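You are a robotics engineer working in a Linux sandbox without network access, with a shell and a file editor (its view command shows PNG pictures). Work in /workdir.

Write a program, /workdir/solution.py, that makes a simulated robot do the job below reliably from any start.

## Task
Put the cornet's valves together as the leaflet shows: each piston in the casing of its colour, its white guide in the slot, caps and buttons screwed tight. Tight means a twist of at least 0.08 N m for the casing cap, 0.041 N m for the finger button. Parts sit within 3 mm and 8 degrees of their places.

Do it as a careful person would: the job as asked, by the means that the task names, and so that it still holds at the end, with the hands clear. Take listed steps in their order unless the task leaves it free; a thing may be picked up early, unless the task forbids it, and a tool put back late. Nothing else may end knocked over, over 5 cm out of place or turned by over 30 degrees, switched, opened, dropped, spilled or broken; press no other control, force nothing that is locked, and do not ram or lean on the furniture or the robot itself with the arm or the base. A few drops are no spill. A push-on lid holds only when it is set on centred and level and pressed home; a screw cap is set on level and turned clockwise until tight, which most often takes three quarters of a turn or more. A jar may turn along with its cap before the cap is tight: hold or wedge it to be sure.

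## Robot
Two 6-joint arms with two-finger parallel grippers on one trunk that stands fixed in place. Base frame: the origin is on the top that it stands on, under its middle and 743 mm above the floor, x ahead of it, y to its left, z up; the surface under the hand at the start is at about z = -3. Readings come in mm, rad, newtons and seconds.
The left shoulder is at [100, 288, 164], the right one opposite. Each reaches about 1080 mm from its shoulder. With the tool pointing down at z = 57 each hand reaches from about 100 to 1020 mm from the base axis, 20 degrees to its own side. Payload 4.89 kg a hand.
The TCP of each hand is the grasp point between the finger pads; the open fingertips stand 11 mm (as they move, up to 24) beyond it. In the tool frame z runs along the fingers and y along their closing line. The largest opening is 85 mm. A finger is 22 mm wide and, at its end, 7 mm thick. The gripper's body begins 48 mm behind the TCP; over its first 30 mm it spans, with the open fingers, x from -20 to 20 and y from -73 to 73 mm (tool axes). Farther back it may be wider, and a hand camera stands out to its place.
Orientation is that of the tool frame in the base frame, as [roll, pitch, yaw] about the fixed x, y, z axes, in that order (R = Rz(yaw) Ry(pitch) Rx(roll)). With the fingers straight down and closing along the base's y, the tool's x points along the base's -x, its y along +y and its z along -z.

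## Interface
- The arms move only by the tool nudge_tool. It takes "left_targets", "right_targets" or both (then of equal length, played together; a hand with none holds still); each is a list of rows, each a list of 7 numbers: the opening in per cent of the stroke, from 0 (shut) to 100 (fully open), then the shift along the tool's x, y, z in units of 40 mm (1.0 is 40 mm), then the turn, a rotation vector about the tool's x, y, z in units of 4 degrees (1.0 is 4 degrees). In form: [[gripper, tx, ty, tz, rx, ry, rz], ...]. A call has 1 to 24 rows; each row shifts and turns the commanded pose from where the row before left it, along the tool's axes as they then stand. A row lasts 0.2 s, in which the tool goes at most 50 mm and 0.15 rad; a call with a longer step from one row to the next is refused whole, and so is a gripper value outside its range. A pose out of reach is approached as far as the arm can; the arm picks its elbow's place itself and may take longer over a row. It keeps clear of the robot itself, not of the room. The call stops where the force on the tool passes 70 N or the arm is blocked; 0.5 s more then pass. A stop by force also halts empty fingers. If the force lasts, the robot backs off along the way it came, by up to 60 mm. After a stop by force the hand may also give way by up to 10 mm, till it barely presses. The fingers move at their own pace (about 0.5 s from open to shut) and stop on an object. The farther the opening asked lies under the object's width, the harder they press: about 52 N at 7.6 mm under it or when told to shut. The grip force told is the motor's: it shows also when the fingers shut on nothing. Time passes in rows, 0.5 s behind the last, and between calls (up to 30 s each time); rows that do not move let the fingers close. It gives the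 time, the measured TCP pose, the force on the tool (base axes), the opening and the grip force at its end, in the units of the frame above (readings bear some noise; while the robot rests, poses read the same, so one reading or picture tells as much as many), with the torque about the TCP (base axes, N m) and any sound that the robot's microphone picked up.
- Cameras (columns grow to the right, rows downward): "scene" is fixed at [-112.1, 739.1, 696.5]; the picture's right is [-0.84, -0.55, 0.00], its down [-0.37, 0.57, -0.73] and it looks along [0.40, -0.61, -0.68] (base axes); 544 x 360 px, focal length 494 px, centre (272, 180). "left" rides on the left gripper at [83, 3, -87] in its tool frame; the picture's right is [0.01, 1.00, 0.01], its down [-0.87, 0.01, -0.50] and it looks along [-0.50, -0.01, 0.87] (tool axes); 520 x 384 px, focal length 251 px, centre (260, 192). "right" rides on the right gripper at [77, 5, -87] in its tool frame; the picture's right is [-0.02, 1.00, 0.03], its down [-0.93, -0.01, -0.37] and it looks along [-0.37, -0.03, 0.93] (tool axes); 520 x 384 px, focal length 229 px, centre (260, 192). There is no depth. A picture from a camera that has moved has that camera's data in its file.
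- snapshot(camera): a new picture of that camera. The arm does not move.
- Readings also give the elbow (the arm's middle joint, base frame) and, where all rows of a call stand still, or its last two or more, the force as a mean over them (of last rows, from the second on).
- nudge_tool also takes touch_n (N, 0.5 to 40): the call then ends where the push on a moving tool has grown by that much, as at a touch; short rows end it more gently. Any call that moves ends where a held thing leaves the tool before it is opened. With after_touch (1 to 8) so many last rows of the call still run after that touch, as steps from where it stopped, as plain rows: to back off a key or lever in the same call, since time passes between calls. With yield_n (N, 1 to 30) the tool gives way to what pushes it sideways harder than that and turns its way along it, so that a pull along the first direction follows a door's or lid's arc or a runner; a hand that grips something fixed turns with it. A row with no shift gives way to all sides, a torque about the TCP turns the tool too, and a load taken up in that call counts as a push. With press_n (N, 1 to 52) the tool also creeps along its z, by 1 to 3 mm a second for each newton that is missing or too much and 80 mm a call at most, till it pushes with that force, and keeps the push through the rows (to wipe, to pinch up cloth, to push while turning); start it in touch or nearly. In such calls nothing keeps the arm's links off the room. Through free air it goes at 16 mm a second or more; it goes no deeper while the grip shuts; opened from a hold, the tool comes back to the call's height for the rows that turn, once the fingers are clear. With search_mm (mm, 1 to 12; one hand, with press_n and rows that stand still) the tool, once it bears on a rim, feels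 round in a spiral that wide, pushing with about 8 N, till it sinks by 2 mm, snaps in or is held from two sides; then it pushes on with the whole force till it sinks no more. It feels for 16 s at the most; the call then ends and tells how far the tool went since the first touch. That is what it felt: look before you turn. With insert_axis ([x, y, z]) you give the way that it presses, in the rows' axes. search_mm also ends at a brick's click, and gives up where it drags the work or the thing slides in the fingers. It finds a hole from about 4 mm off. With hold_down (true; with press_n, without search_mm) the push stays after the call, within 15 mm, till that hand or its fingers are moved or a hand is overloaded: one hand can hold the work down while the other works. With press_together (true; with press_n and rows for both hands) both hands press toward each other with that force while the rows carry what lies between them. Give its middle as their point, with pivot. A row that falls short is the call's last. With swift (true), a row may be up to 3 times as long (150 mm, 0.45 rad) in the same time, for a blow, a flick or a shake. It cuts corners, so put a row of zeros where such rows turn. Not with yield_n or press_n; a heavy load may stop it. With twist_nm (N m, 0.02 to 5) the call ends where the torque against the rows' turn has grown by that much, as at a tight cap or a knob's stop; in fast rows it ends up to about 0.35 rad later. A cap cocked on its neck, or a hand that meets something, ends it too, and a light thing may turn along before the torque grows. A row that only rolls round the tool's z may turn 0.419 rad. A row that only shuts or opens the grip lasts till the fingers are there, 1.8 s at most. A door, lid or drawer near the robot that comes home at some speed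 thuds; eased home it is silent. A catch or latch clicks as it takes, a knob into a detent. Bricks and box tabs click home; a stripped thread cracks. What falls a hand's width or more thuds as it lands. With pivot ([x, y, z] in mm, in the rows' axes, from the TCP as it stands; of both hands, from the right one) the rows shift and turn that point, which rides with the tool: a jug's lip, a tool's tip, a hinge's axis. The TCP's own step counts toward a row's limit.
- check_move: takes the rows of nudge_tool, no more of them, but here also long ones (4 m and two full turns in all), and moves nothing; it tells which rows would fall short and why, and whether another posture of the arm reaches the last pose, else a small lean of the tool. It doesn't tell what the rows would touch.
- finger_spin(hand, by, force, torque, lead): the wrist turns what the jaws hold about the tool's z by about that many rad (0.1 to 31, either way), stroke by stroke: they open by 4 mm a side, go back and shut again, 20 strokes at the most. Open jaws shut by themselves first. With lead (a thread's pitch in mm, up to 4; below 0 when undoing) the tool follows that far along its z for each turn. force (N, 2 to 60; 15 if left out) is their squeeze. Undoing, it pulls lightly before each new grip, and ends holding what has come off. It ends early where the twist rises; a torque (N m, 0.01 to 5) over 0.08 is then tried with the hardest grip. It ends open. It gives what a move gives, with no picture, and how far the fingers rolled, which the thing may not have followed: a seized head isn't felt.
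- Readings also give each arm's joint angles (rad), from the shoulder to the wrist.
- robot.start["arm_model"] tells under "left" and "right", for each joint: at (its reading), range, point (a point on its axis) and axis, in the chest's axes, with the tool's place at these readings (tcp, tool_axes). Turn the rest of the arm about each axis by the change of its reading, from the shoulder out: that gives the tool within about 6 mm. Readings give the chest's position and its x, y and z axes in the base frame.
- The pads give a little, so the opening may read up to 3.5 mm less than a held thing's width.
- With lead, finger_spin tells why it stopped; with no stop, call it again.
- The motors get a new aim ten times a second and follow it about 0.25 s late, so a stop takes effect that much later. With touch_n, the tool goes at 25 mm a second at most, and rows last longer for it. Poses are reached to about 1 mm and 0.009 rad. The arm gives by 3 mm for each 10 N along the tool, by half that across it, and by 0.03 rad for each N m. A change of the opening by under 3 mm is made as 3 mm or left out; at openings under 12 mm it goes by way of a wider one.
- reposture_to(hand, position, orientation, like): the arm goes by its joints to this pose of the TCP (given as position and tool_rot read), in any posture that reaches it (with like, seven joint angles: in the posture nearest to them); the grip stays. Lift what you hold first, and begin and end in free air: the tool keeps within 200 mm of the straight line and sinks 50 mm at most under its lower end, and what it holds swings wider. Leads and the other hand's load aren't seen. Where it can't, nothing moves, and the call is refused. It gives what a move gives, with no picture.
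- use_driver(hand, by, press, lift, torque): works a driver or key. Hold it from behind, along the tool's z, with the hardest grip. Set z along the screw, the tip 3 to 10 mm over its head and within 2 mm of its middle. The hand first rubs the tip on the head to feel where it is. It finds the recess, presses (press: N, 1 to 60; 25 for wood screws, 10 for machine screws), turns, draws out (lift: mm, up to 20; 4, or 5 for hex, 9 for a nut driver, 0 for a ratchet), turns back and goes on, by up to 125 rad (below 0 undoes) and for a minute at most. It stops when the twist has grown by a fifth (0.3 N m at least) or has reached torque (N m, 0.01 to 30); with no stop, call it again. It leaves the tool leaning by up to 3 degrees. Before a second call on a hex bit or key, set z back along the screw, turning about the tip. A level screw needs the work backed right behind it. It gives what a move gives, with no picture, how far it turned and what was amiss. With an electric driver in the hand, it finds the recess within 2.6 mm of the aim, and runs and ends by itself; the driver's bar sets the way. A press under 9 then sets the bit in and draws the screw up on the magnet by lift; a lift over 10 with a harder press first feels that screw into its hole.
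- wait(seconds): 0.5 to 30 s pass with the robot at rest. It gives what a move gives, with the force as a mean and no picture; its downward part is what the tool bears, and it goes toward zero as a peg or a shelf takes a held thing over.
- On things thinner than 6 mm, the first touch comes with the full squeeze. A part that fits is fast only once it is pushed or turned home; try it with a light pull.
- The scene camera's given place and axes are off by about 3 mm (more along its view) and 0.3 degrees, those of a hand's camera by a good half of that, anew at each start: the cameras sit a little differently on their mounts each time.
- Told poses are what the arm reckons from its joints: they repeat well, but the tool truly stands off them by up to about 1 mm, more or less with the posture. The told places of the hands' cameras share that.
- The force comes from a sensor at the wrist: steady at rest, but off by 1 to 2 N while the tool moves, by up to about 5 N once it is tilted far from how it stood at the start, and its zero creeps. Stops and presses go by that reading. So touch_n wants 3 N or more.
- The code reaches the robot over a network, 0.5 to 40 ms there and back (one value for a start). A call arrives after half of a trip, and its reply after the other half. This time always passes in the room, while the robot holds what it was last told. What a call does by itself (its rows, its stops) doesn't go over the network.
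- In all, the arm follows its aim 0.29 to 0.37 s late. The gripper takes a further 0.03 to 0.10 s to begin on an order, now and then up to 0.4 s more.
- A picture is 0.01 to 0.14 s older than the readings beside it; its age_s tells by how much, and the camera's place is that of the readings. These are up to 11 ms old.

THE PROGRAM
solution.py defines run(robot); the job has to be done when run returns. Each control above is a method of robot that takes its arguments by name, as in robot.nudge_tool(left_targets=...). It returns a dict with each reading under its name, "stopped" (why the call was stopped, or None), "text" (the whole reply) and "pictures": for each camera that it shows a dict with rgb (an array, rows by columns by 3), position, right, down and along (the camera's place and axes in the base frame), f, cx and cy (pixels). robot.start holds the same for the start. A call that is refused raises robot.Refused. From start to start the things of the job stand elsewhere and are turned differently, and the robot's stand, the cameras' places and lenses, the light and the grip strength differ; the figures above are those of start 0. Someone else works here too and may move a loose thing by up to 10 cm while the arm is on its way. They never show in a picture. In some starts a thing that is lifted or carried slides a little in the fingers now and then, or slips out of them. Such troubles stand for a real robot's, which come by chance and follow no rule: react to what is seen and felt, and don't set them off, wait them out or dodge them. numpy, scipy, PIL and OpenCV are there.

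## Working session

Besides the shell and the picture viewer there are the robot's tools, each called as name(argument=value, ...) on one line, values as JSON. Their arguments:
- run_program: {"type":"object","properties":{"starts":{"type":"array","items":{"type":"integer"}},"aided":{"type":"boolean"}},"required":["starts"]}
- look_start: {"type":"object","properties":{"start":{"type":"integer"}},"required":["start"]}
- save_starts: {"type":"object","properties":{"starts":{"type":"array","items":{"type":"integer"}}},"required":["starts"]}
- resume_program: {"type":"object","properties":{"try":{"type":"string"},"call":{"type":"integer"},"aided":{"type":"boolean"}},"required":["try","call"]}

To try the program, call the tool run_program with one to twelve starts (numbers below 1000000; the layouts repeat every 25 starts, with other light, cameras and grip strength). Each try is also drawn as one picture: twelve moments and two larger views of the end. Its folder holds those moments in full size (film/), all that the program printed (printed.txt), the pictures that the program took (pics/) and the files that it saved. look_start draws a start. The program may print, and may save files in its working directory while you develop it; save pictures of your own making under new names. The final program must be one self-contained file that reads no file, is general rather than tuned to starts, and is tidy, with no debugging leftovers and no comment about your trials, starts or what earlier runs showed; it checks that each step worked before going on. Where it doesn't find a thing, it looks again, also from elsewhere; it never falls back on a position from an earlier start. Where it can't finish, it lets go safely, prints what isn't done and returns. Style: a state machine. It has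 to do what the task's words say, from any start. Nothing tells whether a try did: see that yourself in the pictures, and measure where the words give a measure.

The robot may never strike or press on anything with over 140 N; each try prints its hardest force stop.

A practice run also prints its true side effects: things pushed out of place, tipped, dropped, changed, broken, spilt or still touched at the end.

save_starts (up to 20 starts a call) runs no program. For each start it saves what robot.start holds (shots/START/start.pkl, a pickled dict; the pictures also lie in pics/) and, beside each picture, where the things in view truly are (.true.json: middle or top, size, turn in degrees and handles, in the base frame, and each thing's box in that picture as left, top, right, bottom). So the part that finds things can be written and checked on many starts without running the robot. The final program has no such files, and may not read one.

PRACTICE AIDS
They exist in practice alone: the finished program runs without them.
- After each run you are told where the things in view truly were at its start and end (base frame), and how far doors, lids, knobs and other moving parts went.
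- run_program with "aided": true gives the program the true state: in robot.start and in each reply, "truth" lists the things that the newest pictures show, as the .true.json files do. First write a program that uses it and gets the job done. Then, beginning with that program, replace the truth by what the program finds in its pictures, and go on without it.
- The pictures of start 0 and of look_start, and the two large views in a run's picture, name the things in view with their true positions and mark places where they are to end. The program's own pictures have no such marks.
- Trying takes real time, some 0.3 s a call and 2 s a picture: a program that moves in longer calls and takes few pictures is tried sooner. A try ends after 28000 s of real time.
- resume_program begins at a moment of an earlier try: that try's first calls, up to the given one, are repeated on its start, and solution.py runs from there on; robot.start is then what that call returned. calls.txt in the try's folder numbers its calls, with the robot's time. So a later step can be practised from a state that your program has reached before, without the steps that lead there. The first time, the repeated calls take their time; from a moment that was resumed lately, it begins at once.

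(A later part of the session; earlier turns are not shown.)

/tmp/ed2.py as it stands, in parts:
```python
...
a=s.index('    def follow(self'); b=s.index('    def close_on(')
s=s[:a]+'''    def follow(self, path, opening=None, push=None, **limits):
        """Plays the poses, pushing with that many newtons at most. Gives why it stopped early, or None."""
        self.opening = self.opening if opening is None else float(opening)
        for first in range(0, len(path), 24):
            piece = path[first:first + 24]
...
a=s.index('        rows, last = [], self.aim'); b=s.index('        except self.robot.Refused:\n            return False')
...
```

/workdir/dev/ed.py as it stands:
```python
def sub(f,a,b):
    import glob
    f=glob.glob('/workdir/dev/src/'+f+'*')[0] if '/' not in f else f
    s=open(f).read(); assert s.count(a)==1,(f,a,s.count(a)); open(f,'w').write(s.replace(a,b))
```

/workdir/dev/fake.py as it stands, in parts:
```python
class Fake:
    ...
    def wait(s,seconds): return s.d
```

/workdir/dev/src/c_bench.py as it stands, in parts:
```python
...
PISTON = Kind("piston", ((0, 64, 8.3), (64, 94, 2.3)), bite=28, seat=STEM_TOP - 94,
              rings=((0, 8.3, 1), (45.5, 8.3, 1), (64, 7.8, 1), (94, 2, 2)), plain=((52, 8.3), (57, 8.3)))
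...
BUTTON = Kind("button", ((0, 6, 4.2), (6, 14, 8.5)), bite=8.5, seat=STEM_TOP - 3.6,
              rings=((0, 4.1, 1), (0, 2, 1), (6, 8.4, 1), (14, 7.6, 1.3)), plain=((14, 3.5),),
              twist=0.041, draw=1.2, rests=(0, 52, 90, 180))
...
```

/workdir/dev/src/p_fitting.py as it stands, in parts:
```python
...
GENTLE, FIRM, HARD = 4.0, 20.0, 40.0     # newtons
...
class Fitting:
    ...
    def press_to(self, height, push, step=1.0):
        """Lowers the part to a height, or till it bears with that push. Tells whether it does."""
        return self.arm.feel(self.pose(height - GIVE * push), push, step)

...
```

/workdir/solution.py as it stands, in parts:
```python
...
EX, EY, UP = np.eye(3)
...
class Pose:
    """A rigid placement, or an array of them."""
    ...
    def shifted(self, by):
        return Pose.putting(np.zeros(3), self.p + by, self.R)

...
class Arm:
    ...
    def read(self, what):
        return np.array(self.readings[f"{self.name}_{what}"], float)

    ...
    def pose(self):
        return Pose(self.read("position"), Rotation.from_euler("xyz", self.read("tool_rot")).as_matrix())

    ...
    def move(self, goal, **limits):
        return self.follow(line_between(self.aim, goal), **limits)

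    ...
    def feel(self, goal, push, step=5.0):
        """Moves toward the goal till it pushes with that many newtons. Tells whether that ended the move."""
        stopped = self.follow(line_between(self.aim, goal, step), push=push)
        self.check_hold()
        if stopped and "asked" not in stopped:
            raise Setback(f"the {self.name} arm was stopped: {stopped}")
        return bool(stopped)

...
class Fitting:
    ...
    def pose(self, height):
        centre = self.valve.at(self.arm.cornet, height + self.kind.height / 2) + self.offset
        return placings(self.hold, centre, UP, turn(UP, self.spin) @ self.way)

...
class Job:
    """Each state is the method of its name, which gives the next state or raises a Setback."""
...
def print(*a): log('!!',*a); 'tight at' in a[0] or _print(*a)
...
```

```bash
cd /workdir && sed -n '910,916p' runs/048_start72/calls.txt | cut -c1-150; cat dev/xlib.py | head -60; sed -n 1,30p dev/e16.py
```

```text
910 1701.1 s nudge_tool
911 1701.2 s check_move
912 1704.2 s nudge_tool
913 1705.9 s nudge_tool
914 1707.9 s nudge_tool
915 1708.8 s nudge_tool
916 1709.6 s nudge_tool
import numpy as np, cv2, pickle, math
from scipy.spatial.transform import Rotation as Rot
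DOWN=np.diag([-1.,1.,-1.])
def Rz(d): return Rot.from_euler('z',d,degrees=True).as_matrix()
def Ry(d): return Rot.from_euler('y',d,degrees=True).as_matrix()
def Rx(d): return Rot.from_euler('x',d,degrees=True).as_matrix()
def ori(yaw=0,pitch=0): return Rz(yaw)@Ry(-pitch)@DOWN
class X:
    def __init__(s,robot):
        s.r=robot; s.last=robot.start; s.grip={h:min(100,robot.start[h+'_finger_gap']/0.85) for h in('left','right')}; s.n=0; s.cmd={h:s.pose(h) for h in('left','right')}
    def pose(s,h): return np.array(s.last[h+'_position']),Rot.from_euler('xyz',s.last[h+'_tool_rot']).as_matrix()
    def rows(s,h,p,R,g=None,step=45,ang=0.14):
        p0,R0=s.cmd[h]; p=p0 if p is None else np.array(p,float); R=R0 if R is None else R
        if g is not None: s.grip[h]=min(100,g/0.85)
        rv=Rot.from_matrix(R0.T@R).as_rotvec()
        n=max(1,math.ceil(np.linalg.norm(p-p0)/step),math.ceil(np.linalg.norm(rv)/ang))
        out=[]
        for i in range(n):
            Ri=R0@Rot.from_rotvec(rv*i/n).as_matrix()
            out.append([s.grip[h],*(Ri.T@(p-p0)/n/40),*(np.degrees(rv/n)/4)])
        return [[float(v) for v in r] for r in out]
    def go(s,h,p=None,R=None,g=None,step=45,ang=0.14,**kw):
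        for _ in range(6):
            rows=s.rows(h,p,R,g,step,ang)
            s.last=s.r.nudge_tool(**{h+'_targets':rows[:24]},**kw)
            s.track(h,[r[1:] for r in rows[:24]])
            if s.last['stopped']: break
            if len(rows)<=24: break
        return s.last
    def show(s,h,tag=''):
        l=s.last; print(tag,'t',l['t'],l[h+'_position'],l[h+'_tool_rot'],'F',l[h+'_wrist_force'],'T',l[h+'_wrist_torque'],'gap',l[h+'_finger_gap'],l[h+'_grasp_force'],(l['stopped'] or '')[:70])
    def snap(s,c,name):
        o=s.r.snapshot(camera=c); p=dict(o['pictures'][c]); p['truth']=o.get('truth'); p['cam']=c
        if c!='scene': p['tcp'],p['R']=s.pose(c); p['gap']=s.last[c+'_finger_gap']
        pickle.dump(p,open(name+'.pkl','wb')); return p
    def raw(s,h,rows,tag='',g=None,**kw):
        if g is not None: s.grip[h]=g/.85
        s.last=s.r.nudge_tool(**{h+'_targets':[[s.grip[h],*r] for r in rows]},**kw)
        s.track(h,rows)
        if 'press_n' in kw: s.cmd[h]=s.pose(h)
        if tag: s.show(h,tag)
        t=s.last['text']
        if 'heard' in t: print('   ',t[t.index('heard'):])
    def tr(s,h,n,near,name=''):
        p=s.snap(h,n)
        for t in p['truth'] or []:
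            if name in t['name'] and np.hypot(t['centre'][0]-near[0],t['centre'][1]-near[1])<15: print('   ',n,t['name'],t['centre'],t.get('yaw'),t.get('tilt'))
    def track(s,h,rows):
        p,R=s.cmd[h]
        for r in rows: p=p+R@np.array(r[:3])*40; R=R@Rot.from_rotvec(np.radians(r[3:])*4).as_matrix()
        s.cmd[h]=s.pose(h) if s.last['stopped'] else (p,R)

import pickle,re,time
def run(robot):
    j=Job(robot); rng=np.random.default_rng(int(robot.start['left_position'][0]*10)); D=[]
    j.bench.fixed=j.bench.fixed[:1]; j.bench.cornet=Fixture(np.array([900.,0,0]),0)
    for a in j.arms: a.go(line_between(a.aim,a.aim.shifted(80*UP)))
    for a in j.arms[::-1]: print(a.park())
    for a in j.arms:
        for sw in (0.3,1.1,2.0,2.6):
            print(a.name,sw,a.other.go_round(arm_shape(a.other.side,parked(sw)[None])[0]),len(D))
            n=0; t0=time.process_time()
            while n<110 and time.process_time()-t0<60:
                own=sw==0.3 or rng.random()<.25
                c=arm_base(a.side if own else -a.side); N=300
                p=c*[1,1,0]+np.c_[rng.uniform(-30,380,N),np.sign(c[1])*rng.uniform(-380,80,N),rng.uniform(10,260,N)]
                P=Pose(p,tool_axes(rng.uniform(-180,180,N),rng.uniform(-45,45,N))); J=joint_angles(a.side,P); hand=a.hand(85)
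                ok=a.can_stand(J,hand); ok[ok]=a.passes(J[ok],hand,a.other.links())
                if not ok.any() or np.isnan(J[~ok]).any(-1).all(): continue
                g=J[ok][0]; bad=J[~ok & ~np.isnan(J).any(-1) & ((J>JOINT_LOW)&(J<JOINT_HIGH)).all(-1)]
                if not len(bad): continue
                b=bad[np.argmin(norm((bad-g)*TRAVEL_WEIGHTS))]
                Q=np.linspace(g,g+1.5*(b-g),60); f=a.can_stand(Q,hand)&a.passes(Q,hand,a.other.links()); e=Q[np.argmin(f)]
                d=(b-g)/norm((b-g)*TRAVEL_WEIGHTS); Q=e+np.linspace(-.15,.1,16)[:,None]*d
                Q=np.r_[np.linspace(a.joints,Q[0],9)[1:-1],Q]
                W=np.linspace(a.joints,Q[7],40)
                if not (a.can_stand(W,hand)&a.passes(W,hand,a.other.links())).all(): continue
                try: t=robot.check_move(**a.rows(arm_shape(a.side,Q)[0]))['text']
                except robot.Refused: continue
                n+=1; D.append((a.side,a.other.joints,Q,t[:330]))
        a.other.go_round(arm_shape(a.other.side,parked(0.3)[None])[0])
```

```bash
cd /workdir && cat dev/src/*.py > solution.py && cat >> solution.py <<'E'

def run(robot):
    np.set_printoptions(suppress=True,precision=1,linewidth=200)
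    j=Job(robot); a=j.arms[1]; R=a.aim.R; c=np.array([194.2,-3.4,0])
    def P(x,y,z): return Pose(c+(x,y,z),R)
    def down(x,y,push,z=183): 
        t=a.feel(P(x,y,z-.4*push),push,1.0); return '%.1f%s'%(a.pose.p[2],'' if t else '-')
    def F(): j.arms[1].readings.update(robot.wait(seconds=.5)); return a.load
    for x,y in [(0,0),(0.6,0),(-.6,0),(0,.6),(0,-.6),(1.2,0),(-1.2,0),(0,1.2),(0,-1.2),(1.8,0),(-1.8,0),(0,1.8),(0,-1.8),(2.6,0),(0,2.6)]:
        a.move(P(x,y,199)); a.move(P(x,y,193))
        s=[down(x,y,3.5),str((a.pose.p-c)[:2])]
        s+=[down(x,y,10),str((a.pose.p-c)[:2]),down(x,y,20),str((a.pose.p-c)[:2]),str(F())]
        here=a.aim; a.move(here.shifted(2*EX)); s.append('side%.1f'%F()[0]); a.move(here)
        fs=[]
        for dz in (2,4,6,8,11):
            a.move(here.shifted(dz*UP)); fs.append(F()[2])
        s+=['pull',str(np.array(fs))]
        a.move(P(0,3.3,200)); s+=['top',down(0,3.3,3.5),down(0,3.3,35)]
        print((x,y),*s); a.move(P(0,3.3,197))
E
```

```text
(no output)
```

resume_program(try="048_start72", call=912, aided=true)

```text
start 72: the program crashed; ended at 1694 s after 3 calls; force stops 0; side effects: none; picture: runs/049_start72/film.png
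truly, at the start (base frame, mm): red piston middle [248.0, 275.0, 58.0], turned -58.0 degrees; green piston middle [304.0, 273.0, 58.0], turned -143.0 degrees; blue piston middle [193.0, 278.0, 58.0], turned -73.0 degrees; casing cap middle [319.0, -267.0, 8.0], turned -168.0 degrees; casing cap middle [304.0, 10.0, 3.0], turned 54.0 degrees; leaflet middle [479.0, 23.0, 131.0], turned -100.0 degrees
truly, at the end (base frame, mm): green piston middle [192.0, -31.0, 112.0], turned -97.0 degrees; casing cap middle [192.0, -58.0, 133.0], turned -7.0 degrees; casing cap middle [501.0, 318.0, 3.0], turned 138.0 degrees; finger button middle [100.0, -202.0, 5.0], turned -154.0 degrees; casing cap middle [194.0, -4.0, 133.0], turned -148.0 degrees
Traceback (most recent call last):
  File "solution.py", line 2245, in run
    s=[down(x,y,3.5),str((a.pose.p-c)[:2])]
       ~~~~^^^^^^^^^
  File "solution.py", line 2241, in down
    t=a.feel(P(x,y,z-.4*push),push,1.0); return '%.1f%s'%(a.pose.p[2],'' if t else '-')
  File "solution.py", line 1259, in feel
    raise Setback(f"the {self.name} arm was stopped: {stopped}")
<run_path>.Setback: the right arm was stopped: the arm fell short
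```

```bash
cd /workdir && python3 - <<'E'
s=open('solution.py').read()
s=s.replace("a=j.arms[1]; R=a.aim.R; c=np.array([194.2,-3.4,0])","a=j.arms[0]; R=a.aim.R; c=np.array([227.8,85.8,-8.5]); print(a.pose.p,a.gap)").replace("j.arms[1].readings.update","a.readings.update")
open('solution.py','w').write(s)
E
awk '$1+0>=804 && $1+0<=818' runs/047_start82/raw.txt | cut -c1-150; sed -n '805,807p' runs/047_start82/calls.txt
```

```text
804 {'left_targets': 8} [152.7, -277.0, 70.0] [-3.14, -0.002, 2.875] [0.4, 0.1, -0.9] [-0.05, 0.01, -0.05] 16.0 None
806 {'left_targets': 16} [227.2, 86.7, 201.3] [-3.14, -0.002, 1.599] [0.0, -0.3, -0.3] [0.02, -0.06, -0.01] 16.0 None
807 {'left_targets': 5, 'touch_n': 10.0} [227.6, 85.6, 181.6] [3.141, -0.002, 1.6] [0.3, 0.3, 0.1] [-0.07, 0.01, -0.01] 16.0 None
808 {'left_targets': 9, 'touch_n': 3.62} [227.7, 86.6, 178.4] [3.141, -0.003, 1.6] [0.4, 0.5, -0.3] [0.03, -0.02, -0.01] 16.0 stopped in row 6 (left h
809 {'left_targets': 1} [227.3, 85.3, 181.2] [3.142, -0.004, 1.599] [0.1, -0.1, -0.2] [0.02, -0.02, -0.04] 16.0 None
810 {'left_targets': 1, 'touch_n': 10.21} [227.6, 86.5, 181.2] [-3.14, -0.002, 1.6] [0.1, 0.1, -0.5] [-0.06, -0.03, -0.02] 16.0 None
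811 {'left_targets': 8, 'touch_n': 4.22} [227.3, 87.1, 178.0] [3.141, 0.0, 1.6] [0.0, -0.1, -0.1] [-0.07, -0.09, -0.03] 16.0 stopped in row 6 (left ha
812 {'left_targets': 1} [227.5, 87.0, 181.2] [3.141, 0.0, 1.6] [0.3, 0.4, -0.8] [-0.07, -0.02, -0.04] 16.0 None
813 {'left_targets': 1, 'touch_n': 9.44} [226.2, 87.5, 181.1] [3.14, 0.0, 1.601] [0.9, -0.6, -0.1] [-0.03, -0.03, 0.0] 16.0 None
814 {'left_targets': 8, 'touch_n': 3.82} [227.0, 86.8, 178.2] [3.141, 0.0, 1.601] [0.6, 0.1, 0.0] [-0.05, -0.09, 0.01] 16.0 stopped in row 6 (left han
815 {'left_targets': 1} [226.0, 87.1, 181.1] [3.14, -0.005, 1.592] [1.1, -0.7, 0.4] [-0.12, -0.09, -0.04] 16.0 None
816 {'left_targets': 1, 'touch_n': 10.64} [225.3, 85.8, 181.3] [3.14, -0.007, 1.601] [0.2, 0.3, 0.6] [-0.02, -0.01, -0.01] 16.0 None
817 {'left_targets': 8, 'touch_n': 3.11} [226.9, 86.2, 178.3] [3.14, -0.005, 1.601] [0.7, 0.4, -0.5] [-0.06, -0.05, -0.01] 16.0 stopped in row 5 (left
818 {'left_targets': 1} [224.9, 85.6, 181.4] [-3.135, -0.003, 1.601] [0.2, 0.5, 0.7] [-0.05, -0.03, -0.02] 16.0 None
805 1446.0 s check_move
806 1449.8 s nudge_tool
807 1451.4 s nudge_tool
```

resume_program(try="047_start82", call=806, aided=true)

```text
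start 82: the program ran to its end; ended at 1890 s after 345 calls; force stops 0; side effects: the hand isn't clear of cornet piston1; picture: runs/050_start82/film.png
truly, at the start (base frame, mm): valve spring middle [480.0, 222.0, 12.0], turned -178.0 degrees; red piston middle [204.0, 366.0, 52.0], turned -53.0 degrees; valve spring middle [384.0, 14.0, 12.0], turned 80.0 degrees; green piston middle [310.0, 371.0, 52.0], turned -138.0 degrees; blue piston middle [258.0, 368.0, 52.0], turned -68.0 degrees; casing cap middle [268.0, -386.0, 0.0], turned -176.0 degrees; finger button middle [379.0, -47.0, 2.0], turned -72.0 degrees; casing cap middle [298.0, -264.0, 8.0], turned -50.0 degrees; casing cap middle [391.0, -123.0, 0.0], turned 156.0 degrees; finger button middle [154.0, -277.0, 2.0], turned -163.0 degrees; leaflet middle [558.0, -21.0, 128.0], turned -92.0 degrees
truly, at the end (base frame, mm): valve spring middle [229.0, 35.0, 41.0], turned 155.0 degrees; valve spring middle [228.0, 59.0, 41.0], turned 35.0 degrees; green piston middle [228.0, 60.0, 106.0], turned -89.0 degrees; casing cap middle [229.0, 60.0, 124.0], turned 58.0 degrees; finger button middle [379.0, -47.0, 2.0], turned -72.0 degrees; casing cap middle [228.0, 86.0, 124.0], turned -65.0 degrees; casing cap middle [230.0, 34.0, 124.0], turned 29.0 degrees; finger button middle [243.0, 218.0, 15.0], turned -102.0 degrees; leaflet middle [558.0, -21.0, 128.0], turned -92.0 degrees
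[227.2  86.9 201.1] 16.0
(0, 0) 173.8- [-0.3 -0.5] 170.9- [-0.1 -0.5] 167.1- [0.6 0.1] [-0.8  0.4  0.3] side-4.2 pull [-0.2 -0.2 -1.6 -0.8 -0.2] top 173.0- 159.0-
(0.6, 0) 173.3- [0.2 0.2] 170.7- [ 0.4 -0.2] 166.8- [0.4 0.2] [-0.1  0.8  0.3] side-4.4 pull [ 0.  -0.1 -0.3 -0.1  0. ] top 172.8- 159.7-
(-0.6, 0) 183.1 [-0.6  0.3] 170.3- [-0.3  0. ] 166.7- [-0.2 -0.1] [0.  0.4 0.1] side-1.8 pull [-0.1  0.  -0.3 -0.2  0.1] top 172.5- 160.8-
(0, 0.6) 173.9- [-0.5  0.1] 170.6- [-0.2  0.4] 167.0- [0.2 0.5] [-0.5  0.5 -0.2] side-3.5 pull [-0.2  0.2 -0.4  0.   0. ] top 172.5- 160.6-
(0, -0.6) 172.2- [-0.6 -0.2] 169.9- [ 0. -1.] 166.6- [ 0. -1.] [-0.3  0.8  0.3] side-3.5 pull [ 0.4  0.  -0.2  0.1 -0.2] top 172.6- 160.8-
(1.2, 0) 183.1 [ 0.  -0.1] 170.9- [1.3 0. ] 167.1- [1.2 0.3] [-3.7  0.4  2.3] side-7.5 pull [-1.2 -0.2  0.   0.2 -0.5] top 172.6- 159.9-
(-1.2, 0) 172.2- [-1.5  0.1] 170.0- [-0.9  0.2] 166.7- [-0.6  0.5] [-0.2  1.1  0.2] side-0.5 pull [-0.3 -0.1 -0.3 -0.3 -0.2] top 172.2- 160.7-
(0, 1.2) 174.1- [-0.2  1.1] 170.5- [0.  1.1] 166.9- [0.2 1.1] [0.  0.8 0.4] side-0.4 pull [-0.2 -0.3 -0.4 -0.2 -0.1] top 172.4- 160.4-
(0, -1.2) 174.2- [ 0.3 -1.1] 170.7- [ 0.2 -1.1] 166.2- [ 0.4 -1.2] [0.  1.  0.2] side-0.1 pull [ 0.1 -0.1 -0.3 -0.2 -0.3] top 172.6- 161.6-
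(1.8, 0) 174.2- [2.5 0.1] 170.6- [1.5 0.3] 166.7- [1.7 0.1] [-0.2  0.8  0.6] side-0.6 pull [-0.1 -0.2 -0.2 -0.2 -0.2] top 172.3- 160.8-
(-1.8, 0) 173.7- [-1.9  0.7] 170.6- [-1.9  0.5] 166.9- [-1.8  0. ] [-0.1  0.5  0.4] side-0.6 pull [ 0.2 -0.2  0.   0.1 -0.2] top 172.4- 161.0-
(0, 1.8) 173.9- [-0.5  2. ] 170.7- [0.8 2.1] 167.1- [0.  1.6] [-0.1  0.8  0. ] side-0.8 pull [-0.1  0.   0.   0.   0.2] top 173.0- 159.7-
(0, -1.8) 173.5- [-0.2 -1.7] 170.8- [-0.1 -1.7] 166.8- [-0.1 -1.6] [-0.1  0.8  0.4] side-0.2 pull [ 0.3 -0.3  0.2 -0.3  0.1] top 172.3- 161.0-
(2.6, 0) 174.0- [2.1 0.4] 170.4- [ 2.6 -0.5] 166.8- [2.9 0.5] [-0.1  0.7  0.7] side-0.3 pull [0.1 0.3 0.5 0.  0.4] top 172.5- 160.9-
(0, 2.6) 173.7- [0.  2.8] 170.6- [0.  2.5] 166.9- [-0.1  2.3] [0.1 0.7 0.5] side-0.4 pull [0.1 0.1 0.4 0.  0.2] top 172.6- 160.9-
```

```bash
cd /workdir && sed -i 's/c=np.array(\[227.8,85.8,-8.5\]);/c=np.array([227.8,85.8,-11.5]); a.opening=11.9;/' solution.py && grep -c "a.opening=11.9" solution.py
```

```text
1
```

resume_program(try="047_start82", call=806, aided=true)

```text
start 82: the program ran to its end; ended at 1887 s after 345 calls; force stops 0; side effects: cornet button3 is still touched; picture: runs/051_start82/film.png
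truly, at the start (base frame, mm): valve spring middle [480.0, 222.0, 12.0], turned -178.0 degrees; red piston middle [204.0, 366.0, 52.0], turned -53.0 degrees; valve spring middle [384.0, 14.0, 12.0], turned 80.0 degrees; green piston middle [310.0, 371.0, 52.0], turned -138.0 degrees; blue piston middle [258.0, 368.0, 52.0], turned -68.0 degrees; casing cap middle [268.0, -386.0, 0.0], turned -176.0 degrees; finger button middle [379.0, -47.0, 2.0], turned -72.0 degrees; casing cap middle [298.0, -264.0, 8.0], turned -50.0 degrees; casing cap middle [391.0, -123.0, 0.0], turned 156.0 degrees; finger button middle [154.0, -277.0, 2.0], turned -163.0 degrees; leaflet middle [558.0, -21.0, 128.0], turned -92.0 degrees
truly, at the end (base frame, mm): casing cap middle [229.0, 60.0, 124.0], turned 58.0 degrees; finger button middle [379.0, -47.0, 2.0], turned -72.0 degrees; casing cap middle [228.0, 86.0, 124.0], turned -65.0 degrees; finger button middle [245.0, -220.0, 10.0], turned 18.0 degrees; casing cap middle [230.0, 34.0, 124.0], turned 29.0 degrees; finger button middle [228.0, 89.0, 173.0], turned 128.0 degrees; leaflet middle [558.0, -21.0, 128.0], turned -92.0 degrees
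[227.2  86.9 201.1] 16.0
(0, 0) 179.2 [ 0.2 -0.9] 176.1 [0.  0.7] 175.5 [0.4 0.4] [-0.1  0.2 -0.7] side-3.7 pull [ 0.   0.   0.  -0.3 -0.6] top 178.9 165.8-
(0.6, 0) 169.9- [ 1.1 -0.1] 169.9- [ 1.  -0.4] 169.9- [ 1.2 -0.3] [ 1.3  1.5 15.7] side0.0 pull [10.2  4.8  3.2  0.2 -0.1] top 169.3- 165.7-
(-0.6, 0) 169.7- [-0.5  0. ] 169.7- [-0.3  0. ] 169.8- [ 0.1 -0.8] [-0.9  1.8 15.7] side-1.2 pull [10.   7.9  3.7  0.  -0.1] top 169.1- 165.7-
(0, 0.6) 169.7- [-0.2  0.5] 169.6- [0.  0.5] 169.8- [1.1 0.2] [ 0.4  2.4 15.7] side-1.2 pull [10.5  5.4  0.2 -0.1 -0.1] top 169.4- 165.6-
(0, -0.6) 169.8- [ 0.2 -1. ] 169.8- [ 0.3 -1. ] 169.8- [ 0.4 -0.9] [-0.8  0.2 15.4] side-0.8 pull [10.4  7.9  3.1  0.  -0.4] top 169.3- 165.4-
(1.2, 0) 169.6- [ 1.3 -0.1] 169.6- [ 1.5 -0.2] 169.6- [ 2.1 -0.7] [ 0.8  0.7 15.5] side-0.9 pull [10.3  5.7  0.4 -0.2 -0.3] top 169.4- 165.4-
(-1.2, 0) 169.6- [-0.9 -0.1] 169.6- [-0.7 -0.3] 169.6- [-0.5 -0.5] [-0.2  1.7 15.9] side-2.6 pull [11.1  5.6  0.1 -0.5  0. ] top 169.5- 165.4-
(0, 1.2) 170.1- [0.  1.5] 169.2- [0.4 1.6] 165.2- [0.3 1.9] [-0.3  7.8  9.1] side-4.6 pull [ 4.3 -0.6 -0.1  0.  -0.2] top 170.3- 165.3-
(0, -1.2) 170.5- [ 0.1 -2. ] 169.6- [ 0.1 -1.5] 169.5- [ 0.5 -1.8] [-1.   1.  15.7] side0.9 pull [ 1.8  1.5 -0.2 -0.3 -0.2] top 169.6- 165.5-
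(1.8, 0) 169.3- [ 1.8 -0.2] 169.3- [ 2.1 -0.4] 169.4- [ 2.7 -0.2] [ 0.7  1.6 18. ] side3.3 pull [ 1.4  0.7  0.4 -0.2 -0.6] top 169.7- 165.1-
(-1.8, 0) 169.0- [-1.9 -0.2] 169.0- [-1.9 -0.2] 168.9- [-1.7 -0.5] [-3.   2.8 16.4] side-6.5 pull [10.8  6.   0.4  0.   0.1] top 169.4- 165.1-
(0, 1.8) 169.5- [-0.3  1.6] 167.4- [0.5 2.4] 164.9- [0.4 2.5] [-0.9  2.7  5.7] side-4.2 pull [ 0.7  0.1  0.  -0.1 -0.2] top 169.3- 164.8-
(0, -1.8) 171.2- [ 0.2 -2.3] 169.1- [ 0.2 -1.9] 169.1- [ 0.6 -2.2] [ 0.9 -5.3  3.6] side-0.2 pull [ 1.5  1.1 -0.3  0.   0. ] top 169.7- 164.9-
(2.6, 0) 170.6- [2.6 0.2] 168.9- [2.4 0.2] 169.0- [3.1 0. ] [ 1.1  1.6 13.4] side3.2 pull [ 1.4  3.6  0.3 -0.3  0. ] top 170.0- 164.7-
(0, 2.6) 169.5- [0.1 2.6] 167.1- [0.1 2.5] 164.8- [0.1 2.5] [-0.6  2.6  6.5] side-5.3 pull [ 1.1  0.5  0.  -0.1 -0.1] top 169.2- 164.9-
```

```bash
cd /workdir && python3 - <<'E'
s=open('solution.py').read()
s=s.replace("s+=[down(x,y,10),str((a.pose.p-c)[:2]),down(x,y,20),str((a.pose.p-c)[:2]),str(F())]","s+=[down(x,y,7),str((a.pose.p-c)[:2]),down(x,y,10),str((a.pose.p-c)[:2]),str(F())]").replace(",down(0,3.3,35)]","]").replace("z=183","z=185")
open('solution.py','w').write(s)
E
```

```text
(no output)
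```

resume_program(try="047_start82", call=806, aided=true)

```text
start 82: the program ran to its end; ended at 1795 s after 330 calls; force stops 0; side effects: cornet button3 is still touched; picture: runs/052_start82/film.png
truly, at the start (base frame, mm): valve spring middle [480.0, 222.0, 12.0], turned -178.0 degrees; red piston middle [204.0, 366.0, 52.0], turned -53.0 degrees; valve spring middle [384.0, 14.0, 12.0], turned 80.0 degrees; green piston middle [310.0, 371.0, 52.0], turned -138.0 degrees; blue piston middle [258.0, 368.0, 52.0], turned -68.0 degrees; casing cap middle [268.0, -386.0, 0.0], turned -176.0 degrees; finger button middle [379.0, -47.0, 2.0], turned -72.0 degrees; casing cap middle [298.0, -264.0, 8.0], turned -50.0 degrees; casing cap middle [391.0, -123.0, 0.0], turned 156.0 degrees; finger button middle [154.0, -277.0, 2.0], turned -163.0 degrees; leaflet middle [558.0, -21.0, 128.0], turned -92.0 degrees
truly, at the end (base frame, mm): casing cap middle [229.0, 60.0, 124.0], turned 58.0 degrees; finger button middle [379.0, -47.0, 2.0], turned -72.0 degrees; casing cap middle [228.0, 86.0, 124.0], turned -65.0 degrees; finger button middle [245.0, -220.0, 10.0], turned 18.0 degrees; casing cap middle [230.0, 34.0, 124.0], turned 29.0 degrees; finger button middle [227.0, 88.0, 163.0], turned 125.0 degrees; leaflet middle [558.0, -21.0, 128.0], turned -92.0 degrees
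[227.2  86.9 201.1] 16.0
(0, 0) 179.1 [ 0.2 -0.9] 176.1 [0.  0.7] 176.1 [0.1 0.7] [-1.8  3.9  1.2] side-4.6 pull [ 0.1  0.  -0.4 -0.1 -0.2] top 179.6
(0.6, 0) 178.2 [0.5 0.1] 176.2 [0.4 0.4] 176.2 [0.4 0.4] [-1.9  3.9  1.1] side-9.0 pull [-0.2  0.1 -0.4  0.   0. ] top 179.9
(-0.6, 0) 176.5 [-0.1  0.6] 176.5 [-0.1  0.6] 176.5 [-0.1  0.6] [ 2.7  2.  -0.1] side-3.3 pull [ 0.5 -0.3 -0.4 -0.5 -0.4] top 179.9
(0, 0.6) 176.8 [0.  0.5] 176.8 [0.  0.5] 176.8 [-0.2  0.5] [-0.1  0.5  0.5] side-4.8 pull [-0.2  0.2  0.3 -0.1 -0.2] top 180.2
(0, -0.6) 179.1 [ 0.2 -0.6] 176.7 [0.2 0.3] 176.7 [0.2 0.2] [-0.3  0.8  0.3] side-4.2 pull [ 0.2 -0.3 -0.5 -0.3 -0.2] top 180.6
(1.2, 0) 179.0 [0.7 0.6] 177.2 [0.8 0.2] 177.2 [0.8 0.2] [-0.5  1.1  0.5] side-7.6 pull [-0.4 -0.1 -0.4 -0.1 -0.3] top 180.7
(-1.2, 0) 180.4 [-1.4 -0.1] 180.4 [-1.1 -0.4] 177.2 [-0.5  0.4] [2.7 2.2 0.4] side-1.2 pull [ 0.9  0.1  0.2 -0.3 -0.4] top 180.8
(0, 1.2) 177.6 [-0.6  0.9] 177.6 [-0.4  0.9] 177.6 [-0.4  0.9] [-0.1  0.7  0.8] side-3.5 pull [-0.4 -0.2 -0.1  0.2  0.1] top 180.8
(0, -1.2) 180.7 [-0.4 -1.1] 180.7 [ 0.1 -1.5] 180.7 [-0.1 -1. ] [-0.4  0.6  0. ] side-0.8 pull [ 0.   0.  -0.4 -0.6 -0.4] top 180.9
(1.8, 0) 180.9 [2.1 0.1] 180.9 [ 2.2 -0.1] 180.9 [ 2.5 -0.4] [-0.2  0.5  0.6] side-0.4 pull [ 0.  -0.3  0.2  0.   0. ] top 180.0
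(-1.8, 0) 181.0 [-1.4 -0.5] 181.0 [-1.4 -0.2] 181.0 [-1.5 -0.2] [-0.2  0.8  0.1] side-0.1 pull [-0.1 -0.4 -0.3  0.2 -0.2] top 180.0
(0, 1.8) 177.6 [-0.2  1.8] 177.6 [-0.1  1.5] 177.6 [-0.1  1.4] [-0.4  0.9  0. ] side-4.3 pull [ 0.   0.  -0.4  0.1 -0.2] top 181.1
(0, -1.8) 181.1 [ 0.6 -2.5] 181.2 [ 0.1 -1.7] 181.2 [ 0.4 -2.1] [-0.8  0.6  0.5] side-0.7 pull [ 0.3 -0.2 -0.5  0.   0.2] top 181.1
(2.6, 0) 181.2 [ 3.2 -0.2] 181.2 [ 3.2 -0.3] 181.2 [ 3.4 -0.4] [-0.5  1.   0.5] side-0.4 pull [ 0.1 -0.2 -0.1 -0.2  0. ] top 180.9
(0, 2.6) 179.5 [0.3 2. ] 177.9 [0.  2.1] 177.9 [0.  2.1] [ 1.2 -3.   0.2] side-3.3 pull [-0.3  0.   0.1 -0.2  0.3] top 178.5
```

```bash
cd /workdir/dev && PYTHONPATH=. python3 - <<'E'
from ed import sub
sub('p','''        elif touched and self.kind is PISTON and''','''        if touched and self.kind is BUTTON and self.height > end + 0.5:         # the stem's chamfer may lead it on
            self.press_to(end, 1.8 * GENTLE)
        if touched and self.kind is PISTON and''')
sub('p','self.height < top - 0.5:       # past','self.height < top - 0.5:         # past')
E
cd ..
dev/mk.sh; rm -rf dev/src_047; cp -r dev/src dev/src_053; cat dev/src/d_views.py dev/src/f_parts.py
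```

```text
# ---------------------------------------------------------------------------------------- pictures

class View:
    """A picture of a hand camera. Its mount error is shared by all pictures of that camera."""

    def __init__(self, picture, tool, opening, mount_error, arms):
        self.rgb = np.ascontiguousarray(picture["rgb"], np.uint8)
        self.told = Pose(np.array(picture["position"], float), np.array([picture[key] for key in ("right", "down", "along")]).T)
        self.focal, self.middle = picture["f"], np.array([picture["cx"], picture["cy"]]) - 0.5
        self.tool, self.opening, self.mount_error, self.arms = tool, opening, mount_error, arms
        logs = np.log(self.rgb.astype(np.float32) + 12)
        self.shade = logs.mean(-1)
        self.tint = logs @ np.array([[0.707, 0.408], [-0.707, 0.408], [0, -0.816]], np.float32)

    def sharp_edges(self):
        colour = np.dstack([self.shade, 0.8 * blur(self.tint, 1)])
        tensor = edge_tensor(colour - 0.5 * blur(colour, 3), 0.6)
        strength = tensor[..., :1] + tensor[..., 2:]
        scale = strength ** 2 + (0.025 + 2.2 * np.percentile(strength[:200], 30)) ** 2
        uu, uv, vv = np.moveaxis(blur(tensor * strength / scale, 2), -1, 0)
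        tensor *= strength / (scale + 0.5 * blur(strength, 3)[..., None] ** 2)
        channels = np.dstack([tensor, uu + vv - np.hypot(uu - vv, 2 * uv), np.ones_like(uu)])
        return np.float16(channels * self.past_hand[..., None])

    @functools.lru_cache(12)
    def edges(self, smear):
        """For each pixel: its edge as a tensor of strength 0 to 1, how tangled the edges round it are, and 1 if it is free."""
        return blur(self.sharp_edges, smear) if smear else np.float32(self.sharp_edges)

    @property
    def camera(self):
        error = self.mount_error
        return Pose(self.told.p + self.tool.R @ error[:3], self.told.R @ Rotation.from_rotvec(error[3:]).as_matrix())

    def project(self, points):
        local = self.camera.into(points)
        return local[..., :2] / np.maximum(local[..., 2:], 1e-3) * self.focal + self.middle

    def sample(self, image, points):
        """The image's values where these points appear; 0 outside it."""
        return read_pixels(image, self.project(points))

    def read_edges(self, edges, points, ways):
        """At each point: the strength of the edge along its way, that of any edge, and the map's other channels."""
        camera = self.camera
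        x, y, z = np.moveaxis(camera.into(points), -1, 0).astype(np.float32)
        a, b, c = np.moveaxis(ways @ camera.R, -1, 0).astype(np.float32)
        u, v = a * z - x * c, b * z - y * c
        pixels = np.stack([x, y], -1) * (self.focal / np.maximum(z, 1))[..., None] + np.float32(self.middle)
        uu, uv, vv, *others = np.moveaxis(read_pixels(edges, pixels), -1, 0)
        return (uu * v * v - 2 * uv * u * v + vv * u * u) / (u * u + v * v + 1e-6), uu + vv, *others

    def covered(self, hulls, grow):
        """The pixels that convex things cover."""
        mask, camera = np.zeros(self.rgb.shape[:2], np.uint8), self.camera
        for hull in hulls:
            local = camera.into(hull)
            front, back = local[local[:, 2] > 8], local[local[:, 2] <= 8, None]
            if len(front):
                cut = front + (back - front) * (front[:, 2:] - 8) / (front[:, 2:] - back[..., 2:])
                local = np.r_[front, cut.reshape(-1, 3)]
                outline = cv2.convexHull(np.rint(local[:, :2] / local[:, 2:] * self.focal + self.middle).astype(np.int32))
                cv2.fillConvexPoly(mask, outline, 1)
        return cv2.dilate(mask, disc(grow)) > 0

    def past_hand(self):
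        """1 where the camera's own hand is not in the picture."""
        corners = np.array(list(itertools.product((-0.8, 0.8), repeat=3)))
        hand = [self.tool.out((piece[:, None, :3] + piece[:, None, 3:] * corners).reshape(-1, 3))
                for piece in finger_pieces(self.opening) + [HAND_BODY[:3]]]
        return np.float32(~self.covered(hand, 5))

    def clear_of(self, solids=()):
        """1 where neither the robot nor one of the solids is in the picture."""
        return self.past_hand * ~(self.covered([link.hull for link in self.arms], 5) | self.covered([solid.hull for solid in solids], 2))


def read_pixels(image, pixels):
    flat = np.clip(pixels.reshape(-1, 2), -9, 9999).astype(np.float32)
    rows = np.pad(flat, ((0, -len(flat) % 1024), (0, 0))).reshape(-1, 1024, 2)
    values = cv2.remap(image, rows, None, cv2.INTER_LINEAR)
    return values.reshape(-1, *image.shape[2:])[:len(flat)].reshape(pixels.shape[:-1] + image.shape[2:])


def edge_tensor(channels, sigma):
    """For each pixel, the direction of its edge as a tensor (uu, uv, vv) whose trace is the edge's strength."""
    dv, du = np.gradient(blur(channels, sigma).reshape(channels.shape), axis=(0, 1))
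    tensor = np.dstack([dot(du, du), dot(du, dv), dot(dv, dv)])
    return tensor / np.sqrt(tensor[..., :1] + tensor[..., 2:] + 1e-6)


def disc(radius):
    span = np.arange(-int(radius), int(radius) + 1)
    return (np.hypot(span, span[:, None]) <= radius + 0.3).astype(np.uint8)


def blur(image, sigma):
    return cv2.GaussianBlur(np.asarray(image, np.float32), (0, 0), sigma)


def grid(xs, ys, z=0.0):
    x, y = np.meshgrid(xs, ys, indexing="ij")
    return np.stack([x, y, np.full(x.shape, float(z))], -1)


def border(low, high, step):
    """Points round a rectangle, and the outward direction at each."""
    points, outward = [], []
    for axis, sign in itertools.product((0, 1), (-1, 1)):
        for along in np.arange(low[1 - axis] + step / 2, high[1 - axis], step):
            point = np.zeros(3)
            point[axis], point[1 - axis] = (high if sign > 0 else low)[axis], along
            points.append(point)
            outward.append(sign * np.eye(3)[axis])
    return np.array(points), np.array(outward)


# ---------------------------------------------------------------------------- recognising the parts

# What a probe adds to the evidence: weights of the edge along it, of any edge, of tangled edges; and a constant.
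EDGE, QUIET, TANGLED = (1.5, -0.5, 0, -0.22), (0, -0.5, 0, 0.13), (0, 0, 0.6, -0.17)
COIL, COIL_OUTLINE = (0.2, 0.2, 0.4, -0.28), (1.0, 0, 0, -0.22)
VIEW_ANGLES = np.arange(0, 181, 4)


@functools.cache
def probes(kind):
    """Where a part shows edges and where it shows none, in a frame whose x is turned toward the camera.

    Gives the probes' places, directions and scoring, and their weights for each angle between axis and sight.
    """
    rows = []

    def ring(height, radius, scoring, weight, outside=False, step=3.0):
        ways = heading(np.linspace(0, 360, max(8, round(2 * math.pi * radius / step)), endpoint=False))
        rows.extend((radius * way + height * UP, np.cross(UP, way), scoring, weight * 2 * math.pi * radius / len(ways), outside) for way in ways)

    for height, radius, weight in kind.rings:
        ring(height, radius, EDGE, weight)
    for height, radius in kind.plain:
        ring(height, radius, QUIET, 1, step=5)
    for low, high, radius in kind.sections:
        count = max(3, round((high - low) / 5))
        for height, sign in itertools.product(np.linspace(low, high, 2 * count + 1)[1::2], (-1, 1)):
            rows.append(((0, sign * radius, height), UP, COIL_OUTLINE if kind is SPRING else EDGE, (high - low) / count, False))
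            rows.append(((0, sign * (radius + 3.5), height), UP, QUIET, (high - low) / count, True))
            if kind is SPRING:
                rows.extend(((x, sign * y, height), EY, COIL, 3, False) for x, y in ((0, 5), (4, 2), (-4, 2)))
        ring(low - 2.5, radius + 2.5, QUIET, 1, True, 5)
        ring(high + 2.5, radius + 2.5, QUIET, 1, True, 5)
    if kind is BUTTON:
        ring(6, 5.5, TANGLED, 1)
    places, ways, scoring, lengths, outside = (np.array(column, float) for column in zip(*rows))
    sights = heading(VIEW_ANGLES)[:, [1, 2, 0]]
    solids = [Cone(low * UP, high * UP, radius) for low, high, radius in kind.sections]
    gaps = np.array([distance_to(solids, places[:, None] + sight * np.arange(-40, 40, 0.5)[:, None]) for sight in sights])
    shown = np.where(outside, gaps.min(-1) > 2.3, (gaps[..., 80:].min(-1) > -0.25) | (scoring[:, 2] > 0) & (kind is SPRING))
    return places - kind.height / 2 * UP, ways, scoring, shown * lengths * norm(np.cross(ways, sights[:, None]))


def evidence(views, kind, size, centres, axes, smear=0.0):
    """How strongly the views speak for a part at each of these centres; axes is one axis or one for each centre."""
    places, ways, scoring, weights = probes(kind)
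    sums = []
    for view in views:
        sight = unit(view.camera.p - centres)
        frames = np.swapaxes(axes_round(axes, sight + 1e-6), -1, -2)
        edges = view.edges(round(2 * smear * view.focal / norm(view.camera.p - centres.mean(0))) / 2)
        along, strength, tangle, clear = view.read_edges(edges, centres[:, None] + size * places @ frames, ways @ frames)
        values = along * scoring[:, 0] + strength * scoring[:, 1] + tangle * scoring[:, 2] + clear * scoring[:, 3]
        index = angle_between(axes, sight)[:, None] / VIEW_ANGLES[1] * 0.9999
        below = index[:, 0].astype(int)
        sums.append(dot(values, weights[below] * (1 - index % 1) + weights[below + 1] * (index % 1)))
    return np.mean(np.minimum(sums, np.sort(sums, 0)[-min(2, len(views))] + 15), 0) - kind.chance / (1 + smear)


def refine(views, part, shift, lean, supports=()):
    """The part moved and tilted, by about that many mm and degrees, to where it matches best and rests on the supports."""
    sideways = np.radians(across(part.axis))
    hull = part.spheres()[:, :3] - part.centre

    def score(rows, smear):
        centres, axes = part.centre + rows[:, :3], unit(part.axis + rows[:, 3:] @ sideways)
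        total = evidence(views, part.kind, part.size, centres, axes, smear)
        if supports:
            turns = Rotation.from_rotvec(np.cross(part.axis, axes)).as_matrix()
            gaps = distance_to(supports, Pose(centres, turns).out(hull), 12.0).min(-1)
            leaning = np.abs(angle_between(axes, UP)[:, None] - part.kind.rests).min(-1)
            total -= 6 * np.maximum(np.abs(gaps) - 1.2, 0) + np.minimum(0.5 * leaning, 6)
        return total

    best, spread = np.zeros(5), np.r_[np.broadcast_to(shift, 3), lean, lean]
    for smear, share in ((0.8, 1), (0, 0.35)):
        best, strength = maximise(lambda rows: score(rows, smear), best, share * spread, 5, 100)
    part = replace(part, centre=part.centre + best[:3], axis=unit(part.axis + best[3:] @ sideways), strength=strength)
    return coloured(views, part) if part.kind is PISTON else part


def coloured(views, piston):
    """The piston with the colour of its band. Many straight edges look like a lying piston, but have no such band."""
    band, metal = (tint_of(views, piston.at(height), 8.3 * piston.size, piston.axis) for height in (52, 30))
    vivid = np.clip((norm(band) + (band - metal) @ unit(band) - 0.24) / 0.14, piston.tilt < 20, 1)
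    return replace(piston, colour=name_colours([band])[0], guide=None, strength=piston.strength * vivid)


def resting_height(kind, axis):
    """How high a part's centre is over its lowest point."""
    return np.max([radius * norm(axis[..., :2]) - (height - kind.height / 2) * axis[..., 2]
                   for *ends, radius in kind.sections for height in ends], 0)


def resting_axes(kind):
    """The ways that a part may stand, lie or lean, in groups."""
    if kind is PISTON:
        return [[UP]] + [unit(heading(np.arange(0, 360, 8)) + slope * UP) for slope in (0, 0.2, -0.2, 0.6)]
    if kind is SPRING:
        return [[UP], heading(np.arange(0, 180, 15))]
    lying, leaning = heading(np.arange(0, 360, 24)), unit(UP + 0.45 * heading(np.arange(0, 360, 45)))
    return [[UP], [-UP], lying, np.r_[leaning, -leaning]] + [unit(UP + 1.3 * lying)] * (kind is BUTTON)


def best_guess(views, bench, spot, kind, axes, step):
    """The best match for a part that rests near a spot with one of these axes."""
    around = grid(*[np.arange(-12, 13, step)] * 2)
    floor = spot * [1, 1, 0] + around[norm(around) < 11.5]
    floor[:, 2] = bench.floor(floor)
    axes = np.repeat(axes, len(floor), 0)
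    centres = np.resize(floor, axes.shape) + bench.size * np.outer(resting_height(kind, axes), UP)
    centres -= 10 * (kind is PISTON) * axes * [1, 1, 0]       # what catches the eye is its coloured end
    scores = evidence(views, kind, bench.size, centres, axes, 1.0) - math.log(len(axes) / len(floor))
    return Part(kind, bench.size, centres[np.argmax(scores)], axes[np.argmax(scores)], strength=scores.max())


def recognise(views, bench, spot, kinds, hasty=False):
    """The likeliest part near a spot."""
    supports = [solid for solid in bench.fixed if solid.distance(spot) < 80]
    guesses = [best_guess(views, bench, spot, kind, axes, 3 if hasty else 2) for kind in kinds for axes in resting_axes(kind)]
    if hasty:
        guesses = [strongest(guesses)]
        if guesses[0].strength < -7:
            return guesses[0]
    return strongest(refine(views, guess, (1.5, 1.5, 2), 2.5 if guess.kind is PISTON else 7, supports) for guess in guesses)


def locate(views, bench, guess):
    """What close views show at the place of a guess."""
    if guess.kind is not PISTON:
        return recognise(views, bench, guess.centre, SMALL_KINDS)
    if not guess.tilt:
        return refine(views, guess, (2, 2, 1), 0)
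    return strongest([refine(views, guess, (2, 2, 1), 2), recognise(views, bench, guess.at(57), [PISTON])])


def fit_rack(views, bench):
    """Moves the rack to where its pistons match best. Tells whether they do."""
    places = np.array([piston.centre for piston in bench.racked_pistons()])
    views = sorted(views, key=lambda view: norm(view.camera.p - places[1]) / (view.sample(view.clear_of(), places).mean() + 0.01))[:4]
    shifts = grid(*[np.arange(-24, 25, 1.5)] * 2).reshape(-1, 3)
    scores = np.mean([evidence(views, PISTON, bench.size, place + shifts, UP, 1.0) for place in places], 0)
    shift = shifts[np.argmax(scores)]
    bench.rack = replace(bench.rack, origin=bench.rack.origin + shift)
    return scores.max() > scores[norm(shifts - shift) > 6].max() + CONVINCING


def strongest(parts):
    return max(parts, key=lambda part: part.strength)


def tangled_spots(views, clears, spots, wanted):
    """Those of the wanted spots of a grid where the edges are most tangled, as they are on the small parts."""
    maps = [np.dstack([view.edges(1.5)[..., 3] * clear, clear]) for view, clear in zip(views, clears)]
    tangle = np.max([mean_over(views, maps, spots + height * UP, 1.0) for height in (6, 12, 20)], 0)
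    peaks = (tangle == ndimage.maximum_filter(tangle, 7)) & (tangle > 0.05) & wanted
    return list(spots[peaks][np.argsort(-tangle[peaks])][:30 + 3 * len(views)])


def guess_at(views, clears, bench, spot, kinds):
    """What may lie near a spot. It counts for less where few views show it."""
    showing = [view for view, clear in zip(views, clears) if view.sample(clear, spot + 8 * UP) > 0.9]
    guess = recognise(sorted(showing or views, key=lambda view: norm(view.camera.p - spot))[:6], bench, spot, kinds, hasty=True)
    return replace(guess, strength=guess.strength * np.clip((len(showing) - 1) / 3, 0, 1))


def guide_profile(views, piston):
    """For the ways round a piston: how much whiter than its surroundings a guide there looks, and how squarely it is seen."""
    ways = circle(piston.axis, 360)
    points = np.array([piston.at(height) + GUIDE_RADIUS * piston.size * ways for height in GUIDE_HEIGHTS])
    contrasts, weights, facings = [], [], []
    for view in views:
        white, sight = np.log(view.rgb.min(-1) + np.float32(12)), view.camera.p - points.mean((0, 1))
        guide = ndimage.uniform_filter1d(view.sample(white, points).mean(0), 17, mode="wrap")
        around = view.sample(white, points.mean(0)[:, None] + 4.2 * piston.size * circle(unit(sight), 16))
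        contrasts.append(np.maximum(guide - np.percentile(around, 75, 1), -0.1))
        shown = view.sample(view.past_hand, points[0])
        weights.append(shown * np.clip(ways @ unit(sight) + 0.4, 0, 1) * min(190 / norm(sight), 1) ** 2)
        facings.append(shown * (ways @ sight) / max(norm(np.cross(sight, piston.axis)), 0.55 * norm(sight)))
    return ways, np.sum(np.multiply(weights, contrasts), 0) / (np.sum(weights, 0) + 0.5), np.max(facings, 0)


def seen_in_hand(view, hold):
    """How a part sits between the pads: as before, unless the picture shows clearly that it has slid or tipped."""
    pinch, spread = hold.at(hold.kind.height - hold.kind.bite / 2), np.array([2.5, 14.0, 5.0])

    def moved(rows):
        turns = turn(EY, rows[..., 2])
        return pinch + rows[..., :2] @ [np.cross(EY, hold.axis), hold.axis] + turns @ (hold.centre - pinch), turns @ hold.axis

    def score(rows, smear=0.0):
        centres, axes = moved(rows)
        match = evidence([view], hold.kind, hold.size, view.tool.out(centres), axes @ view.tool.R.T, smear)
        return match - 3 * np.abs(rows / spread).sum(-1)

    rng = np.random.default_rng(0)
    unmoved = score(rng.uniform(-1, 1, (200, 3)) * (1.2, 1.5, 1.0)).max()
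    rows = rng.laplace(0, 0.8 * spread, (5000, 3))
    fits = [maximise(score, row, (1, 1.5, 1.5), 6, 100) for row in rows[np.argsort(-score(rows, 0.8))[:5]]]
    best, match = max(fits, key=lambda fit: fit[1])
    centre, axis = moved(best)
    seen = replace(hold, centre=centre, axis=axis)
    return seen if match > unmoved + 4 and norm(seen.at(0) - hold.at(0)) > 3.5 else hold
```

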